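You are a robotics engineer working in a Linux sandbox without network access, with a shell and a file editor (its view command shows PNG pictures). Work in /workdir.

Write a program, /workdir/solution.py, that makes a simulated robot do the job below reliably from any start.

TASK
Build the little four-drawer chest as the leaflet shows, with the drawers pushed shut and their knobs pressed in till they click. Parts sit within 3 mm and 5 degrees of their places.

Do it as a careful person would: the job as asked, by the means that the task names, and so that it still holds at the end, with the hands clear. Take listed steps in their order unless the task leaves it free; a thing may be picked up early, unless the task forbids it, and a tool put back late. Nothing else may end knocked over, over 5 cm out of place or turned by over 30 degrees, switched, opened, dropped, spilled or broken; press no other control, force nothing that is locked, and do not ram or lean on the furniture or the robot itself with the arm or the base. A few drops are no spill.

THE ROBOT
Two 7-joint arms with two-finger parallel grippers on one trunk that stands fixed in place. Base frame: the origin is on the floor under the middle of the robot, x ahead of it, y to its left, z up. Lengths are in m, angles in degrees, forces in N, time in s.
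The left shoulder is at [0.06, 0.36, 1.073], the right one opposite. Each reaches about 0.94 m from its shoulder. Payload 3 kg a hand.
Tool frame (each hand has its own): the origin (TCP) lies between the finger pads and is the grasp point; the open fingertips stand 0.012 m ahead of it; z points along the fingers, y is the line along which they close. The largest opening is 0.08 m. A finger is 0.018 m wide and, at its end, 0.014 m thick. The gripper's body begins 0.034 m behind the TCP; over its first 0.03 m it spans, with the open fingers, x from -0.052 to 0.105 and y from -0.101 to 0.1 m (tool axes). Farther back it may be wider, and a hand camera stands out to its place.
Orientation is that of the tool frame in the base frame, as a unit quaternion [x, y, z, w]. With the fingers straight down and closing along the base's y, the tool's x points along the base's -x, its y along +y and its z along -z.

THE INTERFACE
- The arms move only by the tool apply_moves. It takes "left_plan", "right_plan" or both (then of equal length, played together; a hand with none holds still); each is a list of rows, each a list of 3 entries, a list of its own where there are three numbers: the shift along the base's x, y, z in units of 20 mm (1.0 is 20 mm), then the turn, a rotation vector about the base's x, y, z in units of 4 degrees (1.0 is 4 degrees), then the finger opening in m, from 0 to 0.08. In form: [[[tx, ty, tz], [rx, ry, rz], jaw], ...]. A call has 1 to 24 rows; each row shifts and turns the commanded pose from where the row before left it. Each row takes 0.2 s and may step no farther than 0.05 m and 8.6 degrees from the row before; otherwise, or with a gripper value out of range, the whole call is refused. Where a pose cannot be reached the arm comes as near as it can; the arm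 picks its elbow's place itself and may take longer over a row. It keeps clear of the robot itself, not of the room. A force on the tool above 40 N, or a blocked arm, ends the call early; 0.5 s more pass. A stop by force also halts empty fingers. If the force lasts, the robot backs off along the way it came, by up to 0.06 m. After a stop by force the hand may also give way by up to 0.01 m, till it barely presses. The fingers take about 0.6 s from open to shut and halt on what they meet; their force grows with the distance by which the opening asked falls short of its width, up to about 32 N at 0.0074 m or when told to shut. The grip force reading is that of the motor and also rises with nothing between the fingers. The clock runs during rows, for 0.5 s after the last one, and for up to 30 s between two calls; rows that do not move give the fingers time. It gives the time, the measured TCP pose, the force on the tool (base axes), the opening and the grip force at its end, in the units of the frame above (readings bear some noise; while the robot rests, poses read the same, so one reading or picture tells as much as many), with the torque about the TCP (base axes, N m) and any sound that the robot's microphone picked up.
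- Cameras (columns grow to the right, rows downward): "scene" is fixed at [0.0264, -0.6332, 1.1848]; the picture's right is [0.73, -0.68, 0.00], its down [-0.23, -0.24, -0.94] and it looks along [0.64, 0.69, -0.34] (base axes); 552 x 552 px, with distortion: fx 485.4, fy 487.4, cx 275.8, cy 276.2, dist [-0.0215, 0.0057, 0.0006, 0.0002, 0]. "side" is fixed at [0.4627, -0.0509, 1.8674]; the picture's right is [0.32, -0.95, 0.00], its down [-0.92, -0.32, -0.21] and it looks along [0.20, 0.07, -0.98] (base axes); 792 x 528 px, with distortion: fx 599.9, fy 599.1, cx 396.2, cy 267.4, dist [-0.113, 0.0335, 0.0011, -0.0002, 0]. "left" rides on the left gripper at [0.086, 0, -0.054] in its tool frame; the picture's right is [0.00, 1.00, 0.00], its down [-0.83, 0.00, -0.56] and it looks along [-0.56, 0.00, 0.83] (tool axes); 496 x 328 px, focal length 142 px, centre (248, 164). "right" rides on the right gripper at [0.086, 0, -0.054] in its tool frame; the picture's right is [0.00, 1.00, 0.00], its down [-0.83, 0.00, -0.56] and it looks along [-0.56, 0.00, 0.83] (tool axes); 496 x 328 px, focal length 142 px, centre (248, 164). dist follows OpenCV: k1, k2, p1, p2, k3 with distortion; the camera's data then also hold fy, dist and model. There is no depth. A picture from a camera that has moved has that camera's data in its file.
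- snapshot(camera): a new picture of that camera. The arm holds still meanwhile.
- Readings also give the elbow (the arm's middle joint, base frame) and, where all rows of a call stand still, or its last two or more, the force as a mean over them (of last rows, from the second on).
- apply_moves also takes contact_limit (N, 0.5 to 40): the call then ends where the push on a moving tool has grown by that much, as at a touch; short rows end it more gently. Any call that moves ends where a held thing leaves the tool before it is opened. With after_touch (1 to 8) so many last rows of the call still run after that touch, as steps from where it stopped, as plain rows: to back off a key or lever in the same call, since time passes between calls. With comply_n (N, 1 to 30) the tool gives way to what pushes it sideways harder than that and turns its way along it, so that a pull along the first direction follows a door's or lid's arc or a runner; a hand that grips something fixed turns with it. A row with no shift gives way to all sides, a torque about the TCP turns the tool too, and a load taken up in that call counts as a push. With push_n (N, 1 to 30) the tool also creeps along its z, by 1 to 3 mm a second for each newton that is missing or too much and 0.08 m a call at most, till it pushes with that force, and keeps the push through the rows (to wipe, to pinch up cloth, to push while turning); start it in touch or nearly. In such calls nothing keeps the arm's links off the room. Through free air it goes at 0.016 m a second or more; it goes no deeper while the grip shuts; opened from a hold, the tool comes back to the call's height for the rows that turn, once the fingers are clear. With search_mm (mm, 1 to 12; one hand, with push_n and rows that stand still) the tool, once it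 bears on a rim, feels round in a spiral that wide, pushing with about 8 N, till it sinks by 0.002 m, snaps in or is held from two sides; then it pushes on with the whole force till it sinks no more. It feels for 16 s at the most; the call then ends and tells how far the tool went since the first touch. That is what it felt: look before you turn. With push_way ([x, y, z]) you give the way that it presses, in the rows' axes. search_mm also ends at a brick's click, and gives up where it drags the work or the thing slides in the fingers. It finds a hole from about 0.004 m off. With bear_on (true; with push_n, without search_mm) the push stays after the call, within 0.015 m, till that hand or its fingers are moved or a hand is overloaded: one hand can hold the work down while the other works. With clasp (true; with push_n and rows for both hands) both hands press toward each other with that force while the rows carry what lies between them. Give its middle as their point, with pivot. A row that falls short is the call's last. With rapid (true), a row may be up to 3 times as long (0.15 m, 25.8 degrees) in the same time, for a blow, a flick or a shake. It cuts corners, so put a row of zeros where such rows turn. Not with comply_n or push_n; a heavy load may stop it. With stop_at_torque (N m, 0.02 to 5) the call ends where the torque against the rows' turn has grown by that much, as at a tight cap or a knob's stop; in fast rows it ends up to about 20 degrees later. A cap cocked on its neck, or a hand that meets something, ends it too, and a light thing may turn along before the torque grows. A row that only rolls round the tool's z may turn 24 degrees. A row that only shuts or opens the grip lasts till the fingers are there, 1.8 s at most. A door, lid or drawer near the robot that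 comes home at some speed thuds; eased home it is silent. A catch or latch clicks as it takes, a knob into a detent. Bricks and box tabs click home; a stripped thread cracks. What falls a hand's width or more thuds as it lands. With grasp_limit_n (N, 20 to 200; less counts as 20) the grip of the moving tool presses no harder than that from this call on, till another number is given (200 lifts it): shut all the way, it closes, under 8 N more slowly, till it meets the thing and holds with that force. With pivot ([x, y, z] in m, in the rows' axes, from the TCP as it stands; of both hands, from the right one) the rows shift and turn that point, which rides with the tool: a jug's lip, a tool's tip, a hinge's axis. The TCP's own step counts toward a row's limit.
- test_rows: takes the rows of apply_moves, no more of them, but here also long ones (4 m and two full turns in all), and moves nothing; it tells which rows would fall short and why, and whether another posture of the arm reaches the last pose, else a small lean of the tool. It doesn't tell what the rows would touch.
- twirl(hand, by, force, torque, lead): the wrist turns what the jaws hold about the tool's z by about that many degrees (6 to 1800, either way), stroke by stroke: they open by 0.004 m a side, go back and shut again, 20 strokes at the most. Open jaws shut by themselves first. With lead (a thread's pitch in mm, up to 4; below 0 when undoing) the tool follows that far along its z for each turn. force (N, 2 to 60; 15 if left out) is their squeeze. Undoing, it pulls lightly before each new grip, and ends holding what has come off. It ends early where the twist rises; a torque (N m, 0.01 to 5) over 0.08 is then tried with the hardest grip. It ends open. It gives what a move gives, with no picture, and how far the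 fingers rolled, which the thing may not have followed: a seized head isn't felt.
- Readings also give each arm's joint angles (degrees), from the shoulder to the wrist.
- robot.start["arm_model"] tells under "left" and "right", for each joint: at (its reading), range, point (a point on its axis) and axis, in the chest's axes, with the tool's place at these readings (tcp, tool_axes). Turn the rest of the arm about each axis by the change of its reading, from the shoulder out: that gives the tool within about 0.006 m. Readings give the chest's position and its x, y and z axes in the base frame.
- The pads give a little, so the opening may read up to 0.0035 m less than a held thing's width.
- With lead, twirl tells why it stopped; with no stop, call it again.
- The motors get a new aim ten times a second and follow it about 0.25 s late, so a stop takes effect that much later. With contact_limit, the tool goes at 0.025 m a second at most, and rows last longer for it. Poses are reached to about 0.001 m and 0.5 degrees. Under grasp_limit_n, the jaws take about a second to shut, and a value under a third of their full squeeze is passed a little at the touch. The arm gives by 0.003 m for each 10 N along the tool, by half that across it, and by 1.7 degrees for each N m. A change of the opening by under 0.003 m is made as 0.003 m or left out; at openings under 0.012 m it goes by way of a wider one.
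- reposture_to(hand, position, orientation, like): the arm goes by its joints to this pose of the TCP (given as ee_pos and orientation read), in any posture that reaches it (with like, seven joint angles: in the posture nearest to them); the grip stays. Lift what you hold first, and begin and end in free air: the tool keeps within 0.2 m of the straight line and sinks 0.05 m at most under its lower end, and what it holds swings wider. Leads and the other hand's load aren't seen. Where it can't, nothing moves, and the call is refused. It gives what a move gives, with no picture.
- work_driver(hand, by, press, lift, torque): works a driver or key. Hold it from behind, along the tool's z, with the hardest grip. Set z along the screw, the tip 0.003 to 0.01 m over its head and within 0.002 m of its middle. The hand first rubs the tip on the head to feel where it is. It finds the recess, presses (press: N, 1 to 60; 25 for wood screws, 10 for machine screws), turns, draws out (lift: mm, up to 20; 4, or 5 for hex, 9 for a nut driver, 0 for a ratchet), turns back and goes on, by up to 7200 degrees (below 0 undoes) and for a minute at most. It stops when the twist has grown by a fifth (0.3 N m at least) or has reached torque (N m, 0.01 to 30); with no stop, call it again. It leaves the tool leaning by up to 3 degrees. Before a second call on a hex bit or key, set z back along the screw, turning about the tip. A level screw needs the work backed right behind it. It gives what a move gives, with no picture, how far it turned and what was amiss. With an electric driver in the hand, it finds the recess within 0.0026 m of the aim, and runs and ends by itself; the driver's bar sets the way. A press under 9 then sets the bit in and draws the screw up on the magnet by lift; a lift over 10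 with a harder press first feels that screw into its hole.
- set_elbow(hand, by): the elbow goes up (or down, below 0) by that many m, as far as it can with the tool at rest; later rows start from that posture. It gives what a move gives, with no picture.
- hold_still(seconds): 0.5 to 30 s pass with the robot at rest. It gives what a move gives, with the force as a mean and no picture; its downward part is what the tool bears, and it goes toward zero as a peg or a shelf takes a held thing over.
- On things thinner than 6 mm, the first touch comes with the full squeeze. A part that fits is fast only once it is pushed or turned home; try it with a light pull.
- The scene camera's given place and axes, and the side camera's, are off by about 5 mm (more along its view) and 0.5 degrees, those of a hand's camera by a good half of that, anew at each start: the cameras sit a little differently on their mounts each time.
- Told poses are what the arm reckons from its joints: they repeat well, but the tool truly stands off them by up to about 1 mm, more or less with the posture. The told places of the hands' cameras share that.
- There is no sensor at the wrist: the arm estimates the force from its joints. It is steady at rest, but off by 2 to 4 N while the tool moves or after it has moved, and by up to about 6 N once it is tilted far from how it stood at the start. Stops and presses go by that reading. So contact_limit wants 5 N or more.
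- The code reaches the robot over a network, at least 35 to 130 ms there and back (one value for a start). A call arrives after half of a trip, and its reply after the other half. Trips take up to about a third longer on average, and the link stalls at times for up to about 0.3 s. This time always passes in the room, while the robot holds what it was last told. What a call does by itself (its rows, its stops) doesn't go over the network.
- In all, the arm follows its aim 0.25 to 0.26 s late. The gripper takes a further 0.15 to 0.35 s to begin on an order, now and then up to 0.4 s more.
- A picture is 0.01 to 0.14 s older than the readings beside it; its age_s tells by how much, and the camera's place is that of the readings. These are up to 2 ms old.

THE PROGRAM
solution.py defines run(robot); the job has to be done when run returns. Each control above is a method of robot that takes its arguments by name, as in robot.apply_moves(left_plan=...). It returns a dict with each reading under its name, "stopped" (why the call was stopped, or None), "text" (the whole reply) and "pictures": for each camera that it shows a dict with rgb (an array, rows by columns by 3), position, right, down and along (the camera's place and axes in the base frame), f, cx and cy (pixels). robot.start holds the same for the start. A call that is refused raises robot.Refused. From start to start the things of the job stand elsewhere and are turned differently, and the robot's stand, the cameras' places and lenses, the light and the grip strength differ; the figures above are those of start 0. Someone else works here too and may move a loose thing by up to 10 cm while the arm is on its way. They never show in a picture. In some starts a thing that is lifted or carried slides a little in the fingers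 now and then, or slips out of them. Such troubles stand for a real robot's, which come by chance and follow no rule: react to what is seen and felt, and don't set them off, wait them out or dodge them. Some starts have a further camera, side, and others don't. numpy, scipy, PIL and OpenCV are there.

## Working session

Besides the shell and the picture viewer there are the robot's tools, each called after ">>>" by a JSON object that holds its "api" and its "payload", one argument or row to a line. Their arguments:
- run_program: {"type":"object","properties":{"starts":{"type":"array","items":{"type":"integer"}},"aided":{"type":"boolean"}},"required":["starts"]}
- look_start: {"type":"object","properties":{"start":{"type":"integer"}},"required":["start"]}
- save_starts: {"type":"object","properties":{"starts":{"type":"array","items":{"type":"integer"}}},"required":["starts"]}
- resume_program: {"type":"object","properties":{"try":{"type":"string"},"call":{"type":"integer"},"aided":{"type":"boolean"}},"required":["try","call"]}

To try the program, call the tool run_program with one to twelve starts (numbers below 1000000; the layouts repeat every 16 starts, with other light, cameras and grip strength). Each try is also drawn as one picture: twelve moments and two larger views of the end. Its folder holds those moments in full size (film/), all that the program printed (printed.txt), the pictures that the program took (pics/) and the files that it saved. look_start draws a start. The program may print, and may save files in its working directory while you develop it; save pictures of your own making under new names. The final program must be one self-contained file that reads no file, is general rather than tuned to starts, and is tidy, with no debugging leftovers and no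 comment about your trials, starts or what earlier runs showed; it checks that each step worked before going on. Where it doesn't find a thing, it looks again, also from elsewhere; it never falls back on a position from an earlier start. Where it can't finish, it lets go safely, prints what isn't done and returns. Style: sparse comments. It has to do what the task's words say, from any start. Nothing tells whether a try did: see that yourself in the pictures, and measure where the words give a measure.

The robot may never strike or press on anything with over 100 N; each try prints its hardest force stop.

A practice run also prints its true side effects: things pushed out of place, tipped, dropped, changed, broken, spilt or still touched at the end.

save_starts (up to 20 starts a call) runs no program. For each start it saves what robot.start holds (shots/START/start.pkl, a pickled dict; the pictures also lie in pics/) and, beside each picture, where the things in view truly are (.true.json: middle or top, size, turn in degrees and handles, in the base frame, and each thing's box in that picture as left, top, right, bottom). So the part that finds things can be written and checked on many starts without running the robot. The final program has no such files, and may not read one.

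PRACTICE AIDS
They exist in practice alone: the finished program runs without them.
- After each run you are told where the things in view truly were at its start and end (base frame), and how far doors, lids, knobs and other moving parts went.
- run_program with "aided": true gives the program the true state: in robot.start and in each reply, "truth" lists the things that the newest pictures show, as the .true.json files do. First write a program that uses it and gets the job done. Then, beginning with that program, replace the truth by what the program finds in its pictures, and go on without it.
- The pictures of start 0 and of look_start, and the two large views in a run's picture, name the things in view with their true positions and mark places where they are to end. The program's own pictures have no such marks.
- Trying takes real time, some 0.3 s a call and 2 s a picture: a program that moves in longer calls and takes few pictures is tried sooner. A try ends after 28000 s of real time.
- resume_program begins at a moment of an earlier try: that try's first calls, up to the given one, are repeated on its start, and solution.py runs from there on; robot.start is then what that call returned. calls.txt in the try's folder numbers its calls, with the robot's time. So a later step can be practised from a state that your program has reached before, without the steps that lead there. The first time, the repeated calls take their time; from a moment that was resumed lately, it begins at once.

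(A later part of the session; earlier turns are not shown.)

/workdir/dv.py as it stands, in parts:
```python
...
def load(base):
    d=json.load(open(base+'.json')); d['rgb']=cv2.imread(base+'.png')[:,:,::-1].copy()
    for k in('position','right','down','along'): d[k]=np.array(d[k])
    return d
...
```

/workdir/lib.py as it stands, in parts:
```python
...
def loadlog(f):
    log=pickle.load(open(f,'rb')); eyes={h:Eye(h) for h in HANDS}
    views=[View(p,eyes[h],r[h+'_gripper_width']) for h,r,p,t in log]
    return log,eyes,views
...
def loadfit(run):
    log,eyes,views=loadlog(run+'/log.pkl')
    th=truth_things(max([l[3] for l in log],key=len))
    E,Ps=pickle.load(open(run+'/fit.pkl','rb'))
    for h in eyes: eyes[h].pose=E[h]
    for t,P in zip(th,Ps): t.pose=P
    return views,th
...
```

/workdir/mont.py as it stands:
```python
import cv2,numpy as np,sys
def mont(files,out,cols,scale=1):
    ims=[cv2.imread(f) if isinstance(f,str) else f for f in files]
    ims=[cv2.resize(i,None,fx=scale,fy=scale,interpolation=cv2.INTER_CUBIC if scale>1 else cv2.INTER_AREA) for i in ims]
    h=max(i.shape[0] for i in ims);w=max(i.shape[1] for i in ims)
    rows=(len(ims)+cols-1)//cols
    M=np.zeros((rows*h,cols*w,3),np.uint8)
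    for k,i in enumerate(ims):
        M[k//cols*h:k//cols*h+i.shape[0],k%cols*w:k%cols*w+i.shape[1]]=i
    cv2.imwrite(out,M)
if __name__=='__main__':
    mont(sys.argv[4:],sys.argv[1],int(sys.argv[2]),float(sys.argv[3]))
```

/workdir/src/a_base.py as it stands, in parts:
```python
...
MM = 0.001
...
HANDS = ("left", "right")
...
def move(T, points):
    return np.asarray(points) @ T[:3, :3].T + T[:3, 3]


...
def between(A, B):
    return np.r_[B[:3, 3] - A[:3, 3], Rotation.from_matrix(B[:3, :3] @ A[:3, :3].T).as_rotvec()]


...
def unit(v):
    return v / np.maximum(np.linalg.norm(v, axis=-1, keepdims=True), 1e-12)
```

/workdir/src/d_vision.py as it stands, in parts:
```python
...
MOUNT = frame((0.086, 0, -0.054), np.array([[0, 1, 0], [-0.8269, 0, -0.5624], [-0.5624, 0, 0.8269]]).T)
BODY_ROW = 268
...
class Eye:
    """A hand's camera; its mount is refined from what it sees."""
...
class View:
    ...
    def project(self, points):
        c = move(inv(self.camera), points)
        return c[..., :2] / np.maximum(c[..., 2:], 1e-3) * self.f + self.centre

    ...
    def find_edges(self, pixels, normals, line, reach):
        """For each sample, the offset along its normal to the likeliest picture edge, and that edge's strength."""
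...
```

View /workdir/v/a.png

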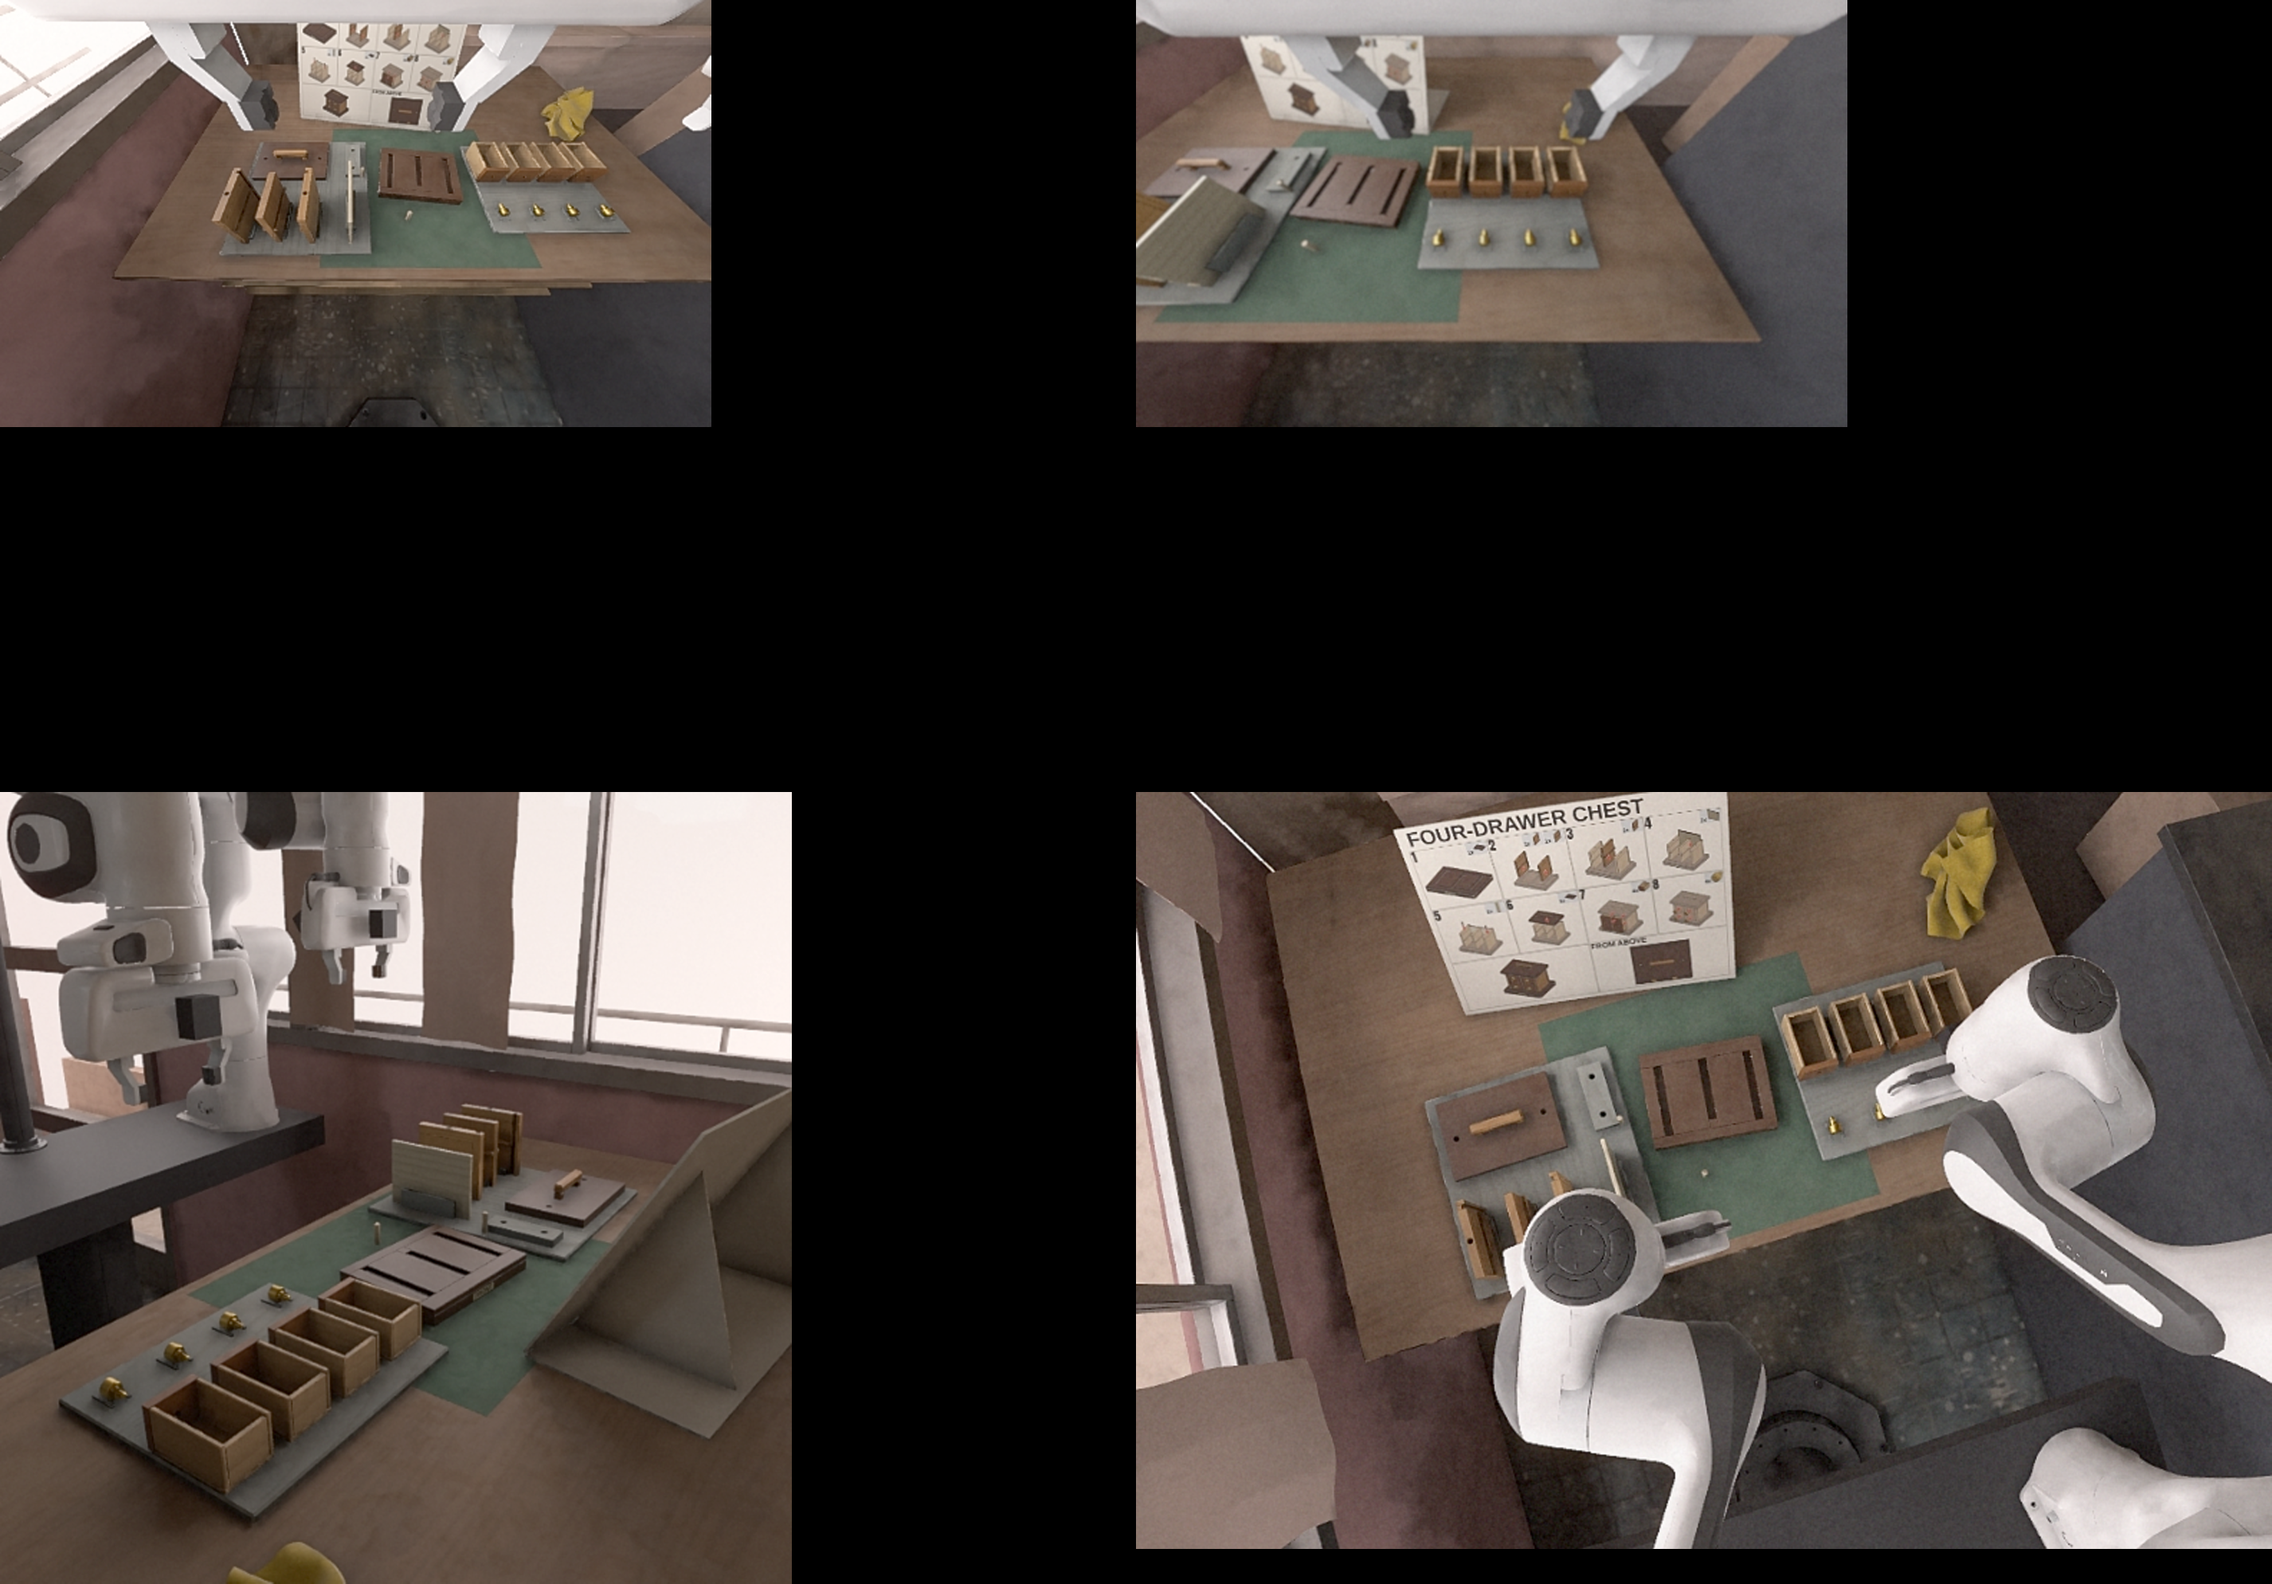

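```bash
cd /workdir
cat > u1.py <<'E'
from lib import *
import os
ims=[]
for s in sorted(map(int,os.listdir('shots'))):
    st=pickle.load(open(f'shots/{s}/start.pkl','rb'))
    row=[]
    for h in HANDS:
        v=View(st['pictures'][h],Eye(h),0.08)
        r,g,b=cv2.GaussianBlur(v.rgb,(0,0),1).transpose(2,0,1)+4
        gr=np.log(g/r); gb=np.log(g/b)
        m=(gr>0.12)&(gb>0.03)&(g>35); m[BODY_ROW:]=0
        row.append((m.sum(),np.round(np.median(v.rgb[m],0)) if m.any() else None, np.round(np.median(v.rgb[285:300,150:350].reshape(-1,3),0))))
        if s in(1,3,5,9,12,100,1001,2002):
            im=np.clip(v.rgb,0,255).astype(np.uint8)[...,::-1].copy(); cs,_=cv2.findContours(m.astype(np.uint8),cv2.RETR_LIST,cv2.CHAIN_APPROX_NONE); cv2.drawContours(im,cs,-1,(0,0,255),1); ims.append(np.ascontiguousarray(im[::-1,::-1][50:]))
    print(s,*[x for r in row for x in r],np.round(st['left_ee_pos'],2),np.round(st['right_ee_pos'],2),st['left_orientation'] if st['left_orientation']!=[0,1,0,0] else '')
mont(ims,'v/a.png',4,1)
E
python3 u1.py
```

```text
0 5903 [68. 81. 69.] [253. 244. 249.] 5143 [83. 98. 85.] [232. 225. 232.] [0.56 0.26 1.07] [ 0.5  -0.19  0.98] 
1 10913 [ 84. 101.  88.] [176. 168. 170.] 3486 [83. 99. 84.] [168. 159. 159.] [ 0.52 -0.02  1.01] [ 0.33 -0.43  1.09] 
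2 5410 [69. 89. 85.] [227. 230. 256.] 7881 [ 91. 116. 110.] [235. 237. 263.] [0.5  0.25 1.08] [ 0.54 -0.29  1.02] 
3 7641 [ 93. 116.  99.] [250. 244. 238.] 3052 [ 88. 100.  83.] [188. 172. 169.] [0.55 0.19 0.99] [ 0.6  -0.25  1.08] 
4 5300 [77. 92. 75.] [250. 239. 236.] 10397 [80. 97. 80.] [213. 206. 208.] [0.53 0.15 1.08] [ 0.62 -0.25  1.01] 
5 6991 [81. 98. 89.] [220. 214. 231.] 5462 [ 86. 104.  95.] [190. 159. 147.] [0.51 0.3  0.99] [ 0.51 -0.25  1.05] 
6 6169 [61. 77. 65.] [255. 259. 268.] 10820 [ 87. 105.  90.] [198. 190. 195.] [0.51 0.22 1.05] [ 0.61 -0.32  1.01] [0.0, 1.0, -0.001, 0.001]
7 8286 [71. 86. 74.] [186. 174. 176.] 9333 [67. 81. 70.] [203. 199. 206.] [0.61 0.28 1.02] [ 0.63 -0.25  1.03] 
8 5866 [71. 85. 68.] [259. 249. 246.] 6242 [79. 96. 80.] [197. 192. 193.] [0.58 0.21 1.06] [ 0.58 -0.22  1.03] 
9 8126 [ 84. 102.  93.] [251. 251. 251.] 8819 [78. 97. 91.] [168. 143. 137.] [0.63 0.26 1.06] [ 0.61 -0.27  1.01] [0.001, 1.0, 0.0, 0.0]
10 5266 [ 81. 109. 101.] [238. 252. 267.] 8934 [ 82. 100.  86.] [221. 214. 220.] [0.47 0.29 0.99] [ 0.65 -0.16  1.09] [-0.001, 1.0, 0.0, 0.0]
11 5138 [79. 95. 81.] [264. 251. 257.] 6315 [ 92. 116. 105.] [209. 211. 228.] [0.56 0.18 1.09] [ 0.53 -0.18  1.  ] 
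12 5241 [80. 92. 76.] [241. 224. 224.] 4032 [ 91. 105.  89.] [196. 159. 143.] [0.58 0.13 1.04] [ 0.46 -0.31  0.99] [0.002, 1.0, 0.0, 0.001]
13 4145 [73. 84. 69.] [222. 204. 202.] 4770 [77. 90. 76.] [236. 228. 234.] [0.64 0.26 1.01] [ 0.52 -0.24  1.02] 
14 5405 [70. 89. 78.] [281. 282. 297.] 4302 [79. 95. 79.] [235. 223. 225.] [0.48 0.19 1.03] [ 0.5  -0.27  1.09] 
15 6624 [84. 99. 84.] [265. 252. 258.] 880 [117. 134. 112.] [257. 235. 234.] [0.6  0.15 1.05] [ 0.51 -0.32  1.04] 
16 10984 [ 86. 109.  98.] [146. 129. 124.] 6888 [ 90. 110. 100.] [200. 192. 204.] [0.6  0.2  0.99] [ 0.6  -0.27  1.08] 
17 291 [70. 80. 63.] [138. 123. 115.] 9 [64. 73. 56.] [144. 127. 117.] [ 0.4  -0.07  1.09] [ 0.35 -0.52  1.03] 
18 9166 [ 85. 102.  85.] [211. 200. 201.] 7937 [ 95. 117. 103.] [196. 193. 203.] [0.56 0.2  1.02] [ 0.53 -0.26  1.01] [0.0, 1.0, 0.0, -0.001]
19 4898 [ 86. 105.  86.] [261. 253. 248.] 7259 [ 98. 114.  93.] [225. 212. 207.] [0.5  0.21 1.03] [ 0.58 -0.28  0.98] [0.001, 1.0, 0.0, -0.001]
20 7432 [76. 91. 74.] [245. 235. 232.] 4644 [82. 98. 80.] [198. 190. 190.] [0.6  0.14 1.06] [ 0.5  -0.21  1.07] 
21 1792 [79. 90. 72.] [140. 113.  95.] 5319 [85. 99. 78.] [256. 244. 237.] [0.62 0.33 1.07] [ 0.54 -0.18  1.06] [0.0, 1.0, 0.0, -0.001]
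33 0 None [135. 117. 112.] 2544 [74. 86. 71.] [185. 172. 168.] [0.47 0.46 1.06] [ 0.35 -0.45  1.09] 
49 11344 [79. 98. 84.] [168. 164. 167.] 4995 [80. 93. 82.] [152. 138. 143.] [ 0.55 -0.    1.04] [ 0.42 -0.47  1.03] 
100 7203 [66. 77. 66.] [183. 170. 173.] 3655 [78. 92. 80.] [265. 258. 265.] [0.58 0.25 1.05] [ 0.48 -0.28  1.06] 
1001 8722 [81. 98. 83.] [225. 216. 221.] 5801 [104. 123. 106.] [183. 163. 158.] [0.61 0.19 1.01] [ 0.53 -0.24  1.  ] [0.001, 1.0, 0.0, 0.0]
2002 9161 [73. 87. 76.] [200. 192. 202.] 7240 [ 91. 108.  96.] [196. 166. 155.] [0.61 0.2  1.07] [ 0.53 -0.3   1.02] 
3003 4978 [69. 88. 79.] [270. 276. 296.] 4517 [ 77. 102.  94.] [207. 217. 237.] [0.52 0.18 1.08] [ 0.48 -0.23  1.04] [0.001, 1.0, 0.0, 0.0]
4004 6577 [69. 83. 73.] [225. 216. 230.] 9398 [75. 88. 79.] [213. 204. 219.] [0.59 0.2  1.08] [ 0.61 -0.29  1.  ] 
5005 3995 [78. 89. 73.] [256. 236. 235.] 2305 [86. 99. 81.] [259. 238. 236.] [0.57 0.29 1.03] [ 0.53 -0.21  1.05] [0.0, 1.0, 0.001, 0.0]
6006 9140 [70. 85. 74.] [122. 105.  95.] 6112 [69. 82. 69.] [219. 212. 215.] [0.59 0.22 1.05] [ 0.55 -0.3   1.07] [0.0, 1.0, 0.0, -0.001]
7007 4135 [70. 80. 66.] [192. 175. 176.] 3676 [81. 95. 81.] [269. 258. 268.] [0.55 0.21 1.06] [ 0.48 -0.31  1.02] 
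```

View /workdir/v/a.png

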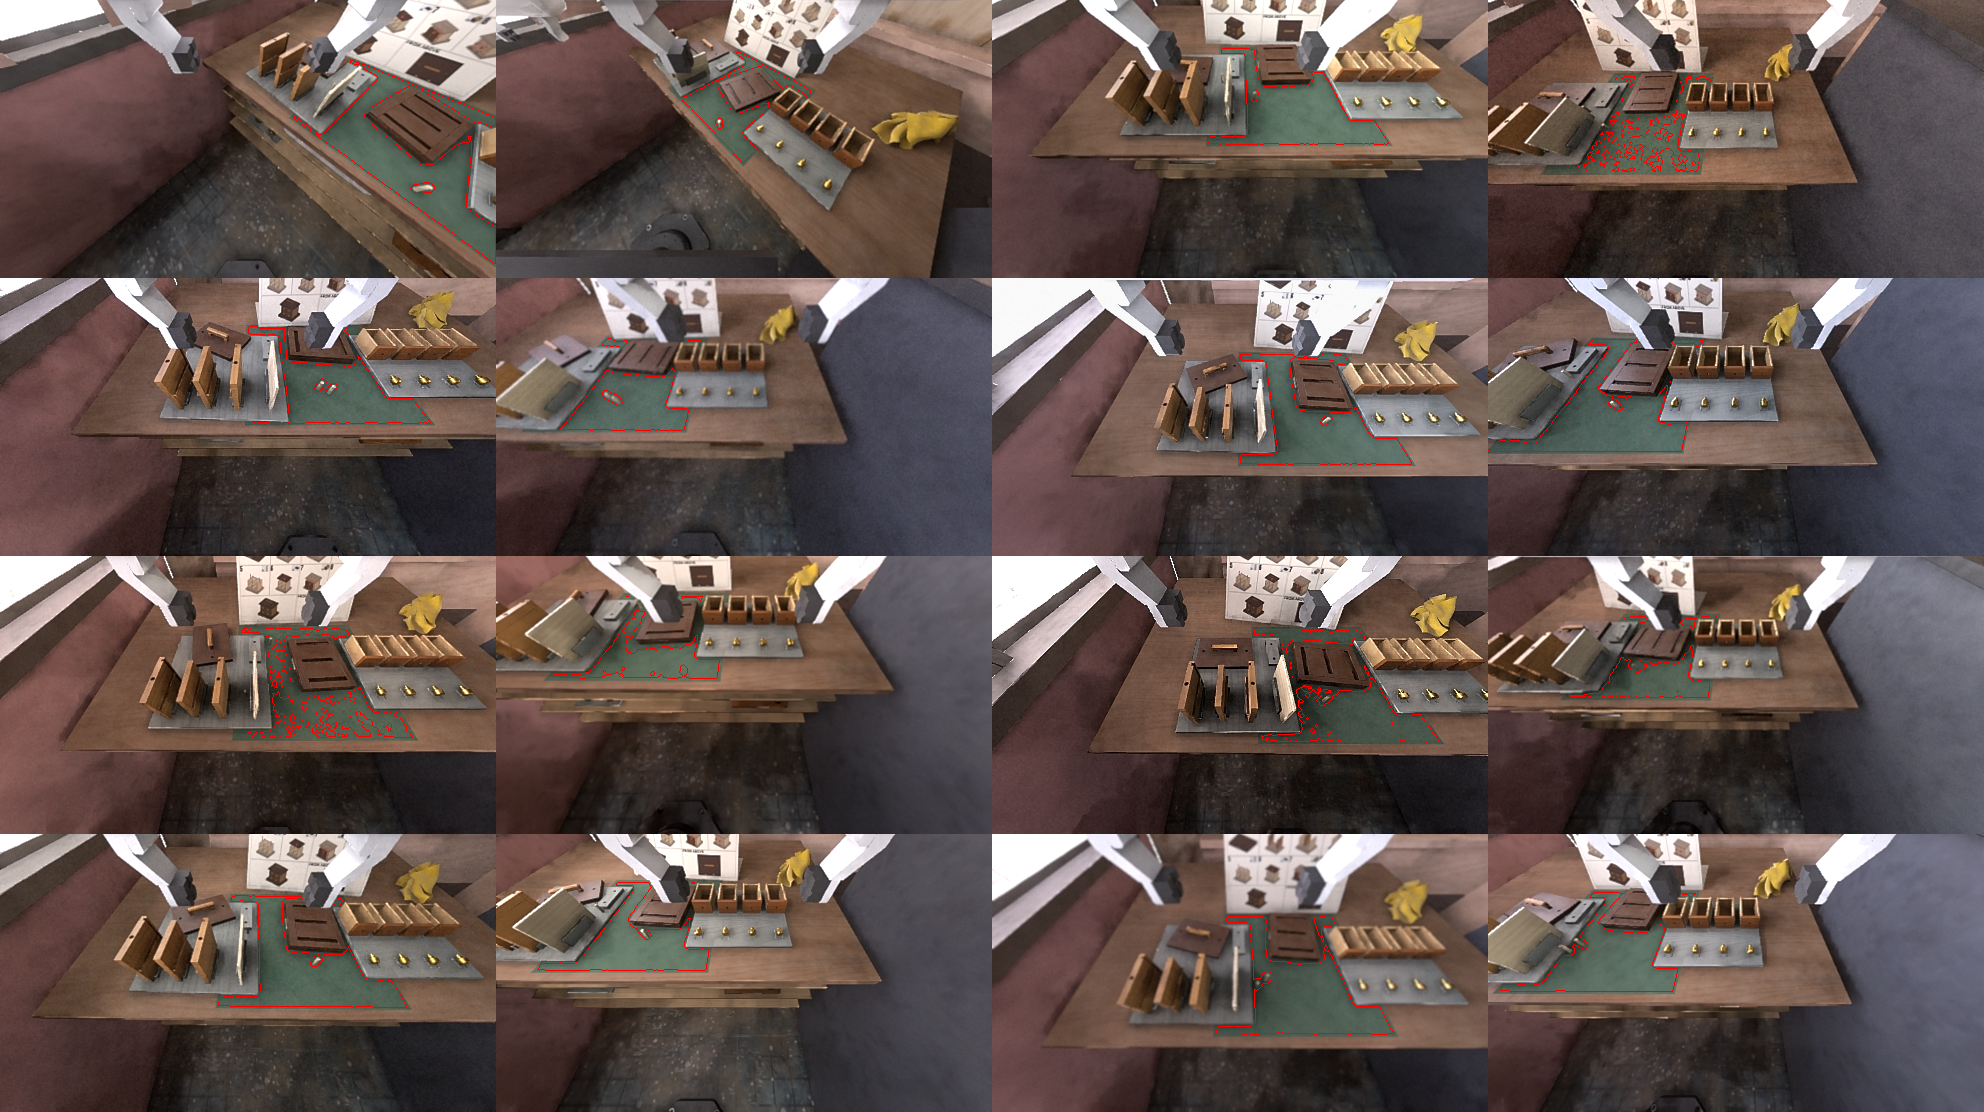

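```bash
cd /workdir && cat > u2.py <<'E'
from lib import *
views,th=loadfit('runs/007_start4')
log,_,_=loadlog('runs/007_start4/log.pkl')
ims=[]
for i in (3,4,5,15):
    v=views[i]; print(i,v.eye.hand,v.jaw,between(MOUNT,v.eye.pose)*1000)
    im=np.clip(255*(v.rgb[:,:,::-1]/255.)**0.75,0,255).astype(np.uint8)[170:328,130:366]
    ims.append(cv2.resize(im,None,fx=4,fy=4,interpolation=cv2.INTER_CUBIC))
mont(ims,'v/a.png',2,1)
E
python3 u2.py
```

```text
3 left 0.0799 [ 4.33889513 -1.14867747 -2.47705023  4.69032918 -0.37095207 -1.351813  ]
4 left 0.0399 [ 4.33889513 -1.14867747 -2.47705023  4.69032918 -0.37095207 -1.351813  ]
5 left 0.0 [ 4.33889513 -1.14867747 -2.47705023  4.69032918 -0.37095207 -1.351813  ]
15 right 0.0399 [ 0.24265122 -1.09549067 -4.38871102 -2.54498635  1.76832318 -0.71347744]
```

View /workdir/v/a.png

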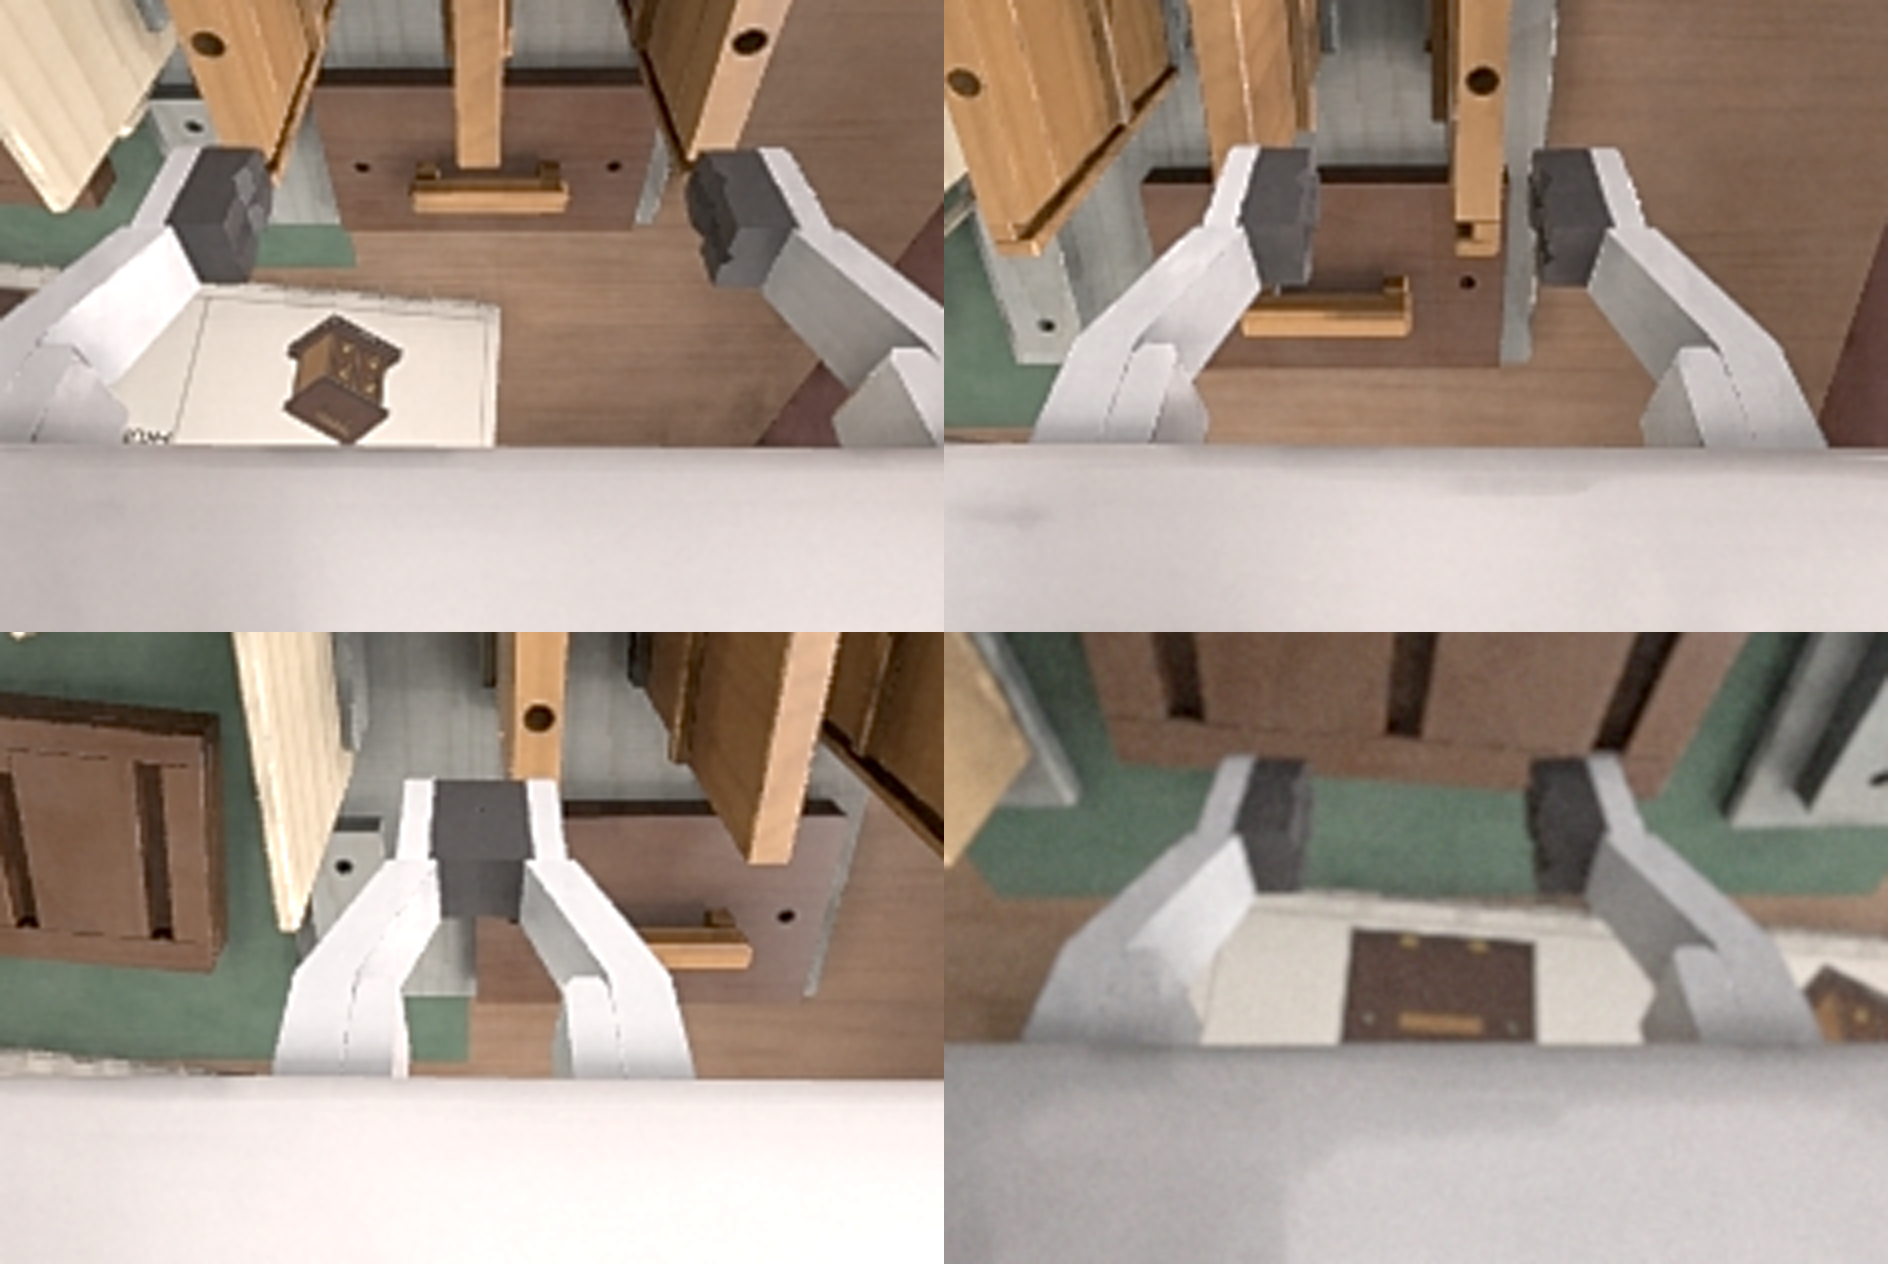

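```bash
cd /workdir && cat > u3.py <<'E'
from lib import *
from scipy.optimize import least_squares
V=[]
for r in ('runs/007_start4','runs/007_start14'):
    views,th=loadfit(r); V+=views[2:]
# lines: (x,y-j,z) start,end ; free params
def lines(p):
    x,zt,yb,yo,zb,ye,ze,xe,xb,yo2=p
    return [((x,2,zt),(x,13,zt)),((x,yb,zb+2),(x,yb,zt-2)),((x,yo,zb+2),(x,yo2,zt-2)),((x+0.2,yo+3.5,zb-4),(xe,ye,ze)),((x-3,yb,zb),(xb+3,yb,zb)),((xb,3,zb),(xb,8,zb))]
def pts(p,j):
    out=[];tan=[];ln=[]
    for s in(-1,1):
        for k,(a,b) in enumerate(lines(p)):
            a,b=np.array(a,float),np.array(b,float); P=a+np.linspace(0,1,8)[:,None]*(b-a); P[:,1]=s*(P[:,1]+j); out.append(P*MM); tan.append(np.tile(unit(P[-1]-P[0]),(8,1))); ln+=[k+10*(s>0)]*8
    return np.vstack(out),np.vstack(tan),np.array(ln)
p=np.array([8.75,12.4,10.5,15,-5.5,25,-22,10.3,-8.75,14.5])
for reach in (4,3,2,1.5,1.5):
    obs=[]
    for v in V:
        P,T,l=pts(p,v.jaw*500); px=v.project(move(v.tool,P)); n=unit(v.project(move(v.tool,P+MM*T))-px)[:,::-1]*[1,-1]
        o,s=v.find_edges(px,n,l,reach); obs.append((v,px+o[:,None]*n,n,np.clip((s-3)/15,0,1),l))
    def res(q): return np.concatenate([((v.project(move(v.tool,pts(q,v.jaw*500)[0]))-t)*n).sum(1)*w for v,t,n,w,l in obs]+[(q-p)*0.3])
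    r=least_squares(res,p,loss='soft_l1',f_scale=0.5); p=r.x; print(np.round(p,2),np.median(np.abs(r.fun)))
E=res(p)[:-len(p)].reshape(len(V),-1,8)
print(np.round(np.median(E,(0,2)),2),np.round(np.median(np.abs(E),(0,2)),2))
print(np.round(lines(p),1).tolist())
ims=[]
for v in (V[1],V[2],V[13],V[-3]):
    im=np.clip(255*(v.rgb[:,:,::-1]/255.)**0.75,0,255).astype(np.uint8); im=cv2.resize(im,None,fx=4,fy=4,interpolation=cv2.INTER_CUBIC)
    for q in v.project(move(v.tool,pts(p,v.jaw*500)[0])): cv2.circle(im,tuple(np.round(((q+0.5)*4-0.5)*16).astype(int)),20,(255,255,0),-1,cv2.LINE_AA,4)
    ims.append(im[190*4:290*4,130*4:366*4])
mont(ims,'v/a.png',2,1)
E
python3 u3.py
```

```text
[  9.99   8.68   8.42  13.47  -5.26  23.3  -22.27  12.    -9.33  13.61] 0.36159289001423567
[ 10.68   7.88   7.99  13.1   -5.75  23.43 -22.24  11.81  -8.39  13.36] 0.3117318447859368
[ 10.68   7.88   8.    13.09  -5.74  23.49 -22.24  11.74  -8.36  13.38] 0.31550508395126053
[ 10.62   7.93   8.03  13.11  -5.7   23.5  -22.25  11.74  -8.43  13.41] 0.30957893954357407
[ 10.61   7.94   8.04  13.11  -5.69  23.5  -22.25  11.74  -8.45  13.42] 0.30647650876008903
[-0.06 -0.19 -0.12 -0.02 -0.03  0.05 -0.01  0.02 -0.05  0.26  0.19  0.04] [0.36 0.36 0.4  0.33 0.14 0.15 0.27 0.43 0.37 0.39 0.35 0.18]
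[[[10.6, 2.0, 7.9], [10.6, 13.0, 7.9]], [[10.6, 8.0, -3.7], [10.6, 8.0, 5.9]], [[10.6, 13.1, -3.7], [10.6, 13.4, 5.9]], [[10.8, 16.6, -9.7], [11.7, 23.5, -22.2]], [[7.6, 8.0, -5.7], [-5.4, 8.0, -5.7]], [[-8.4, 3.0, -5.7], [-8.4, 8.0, -5.7]]]
```

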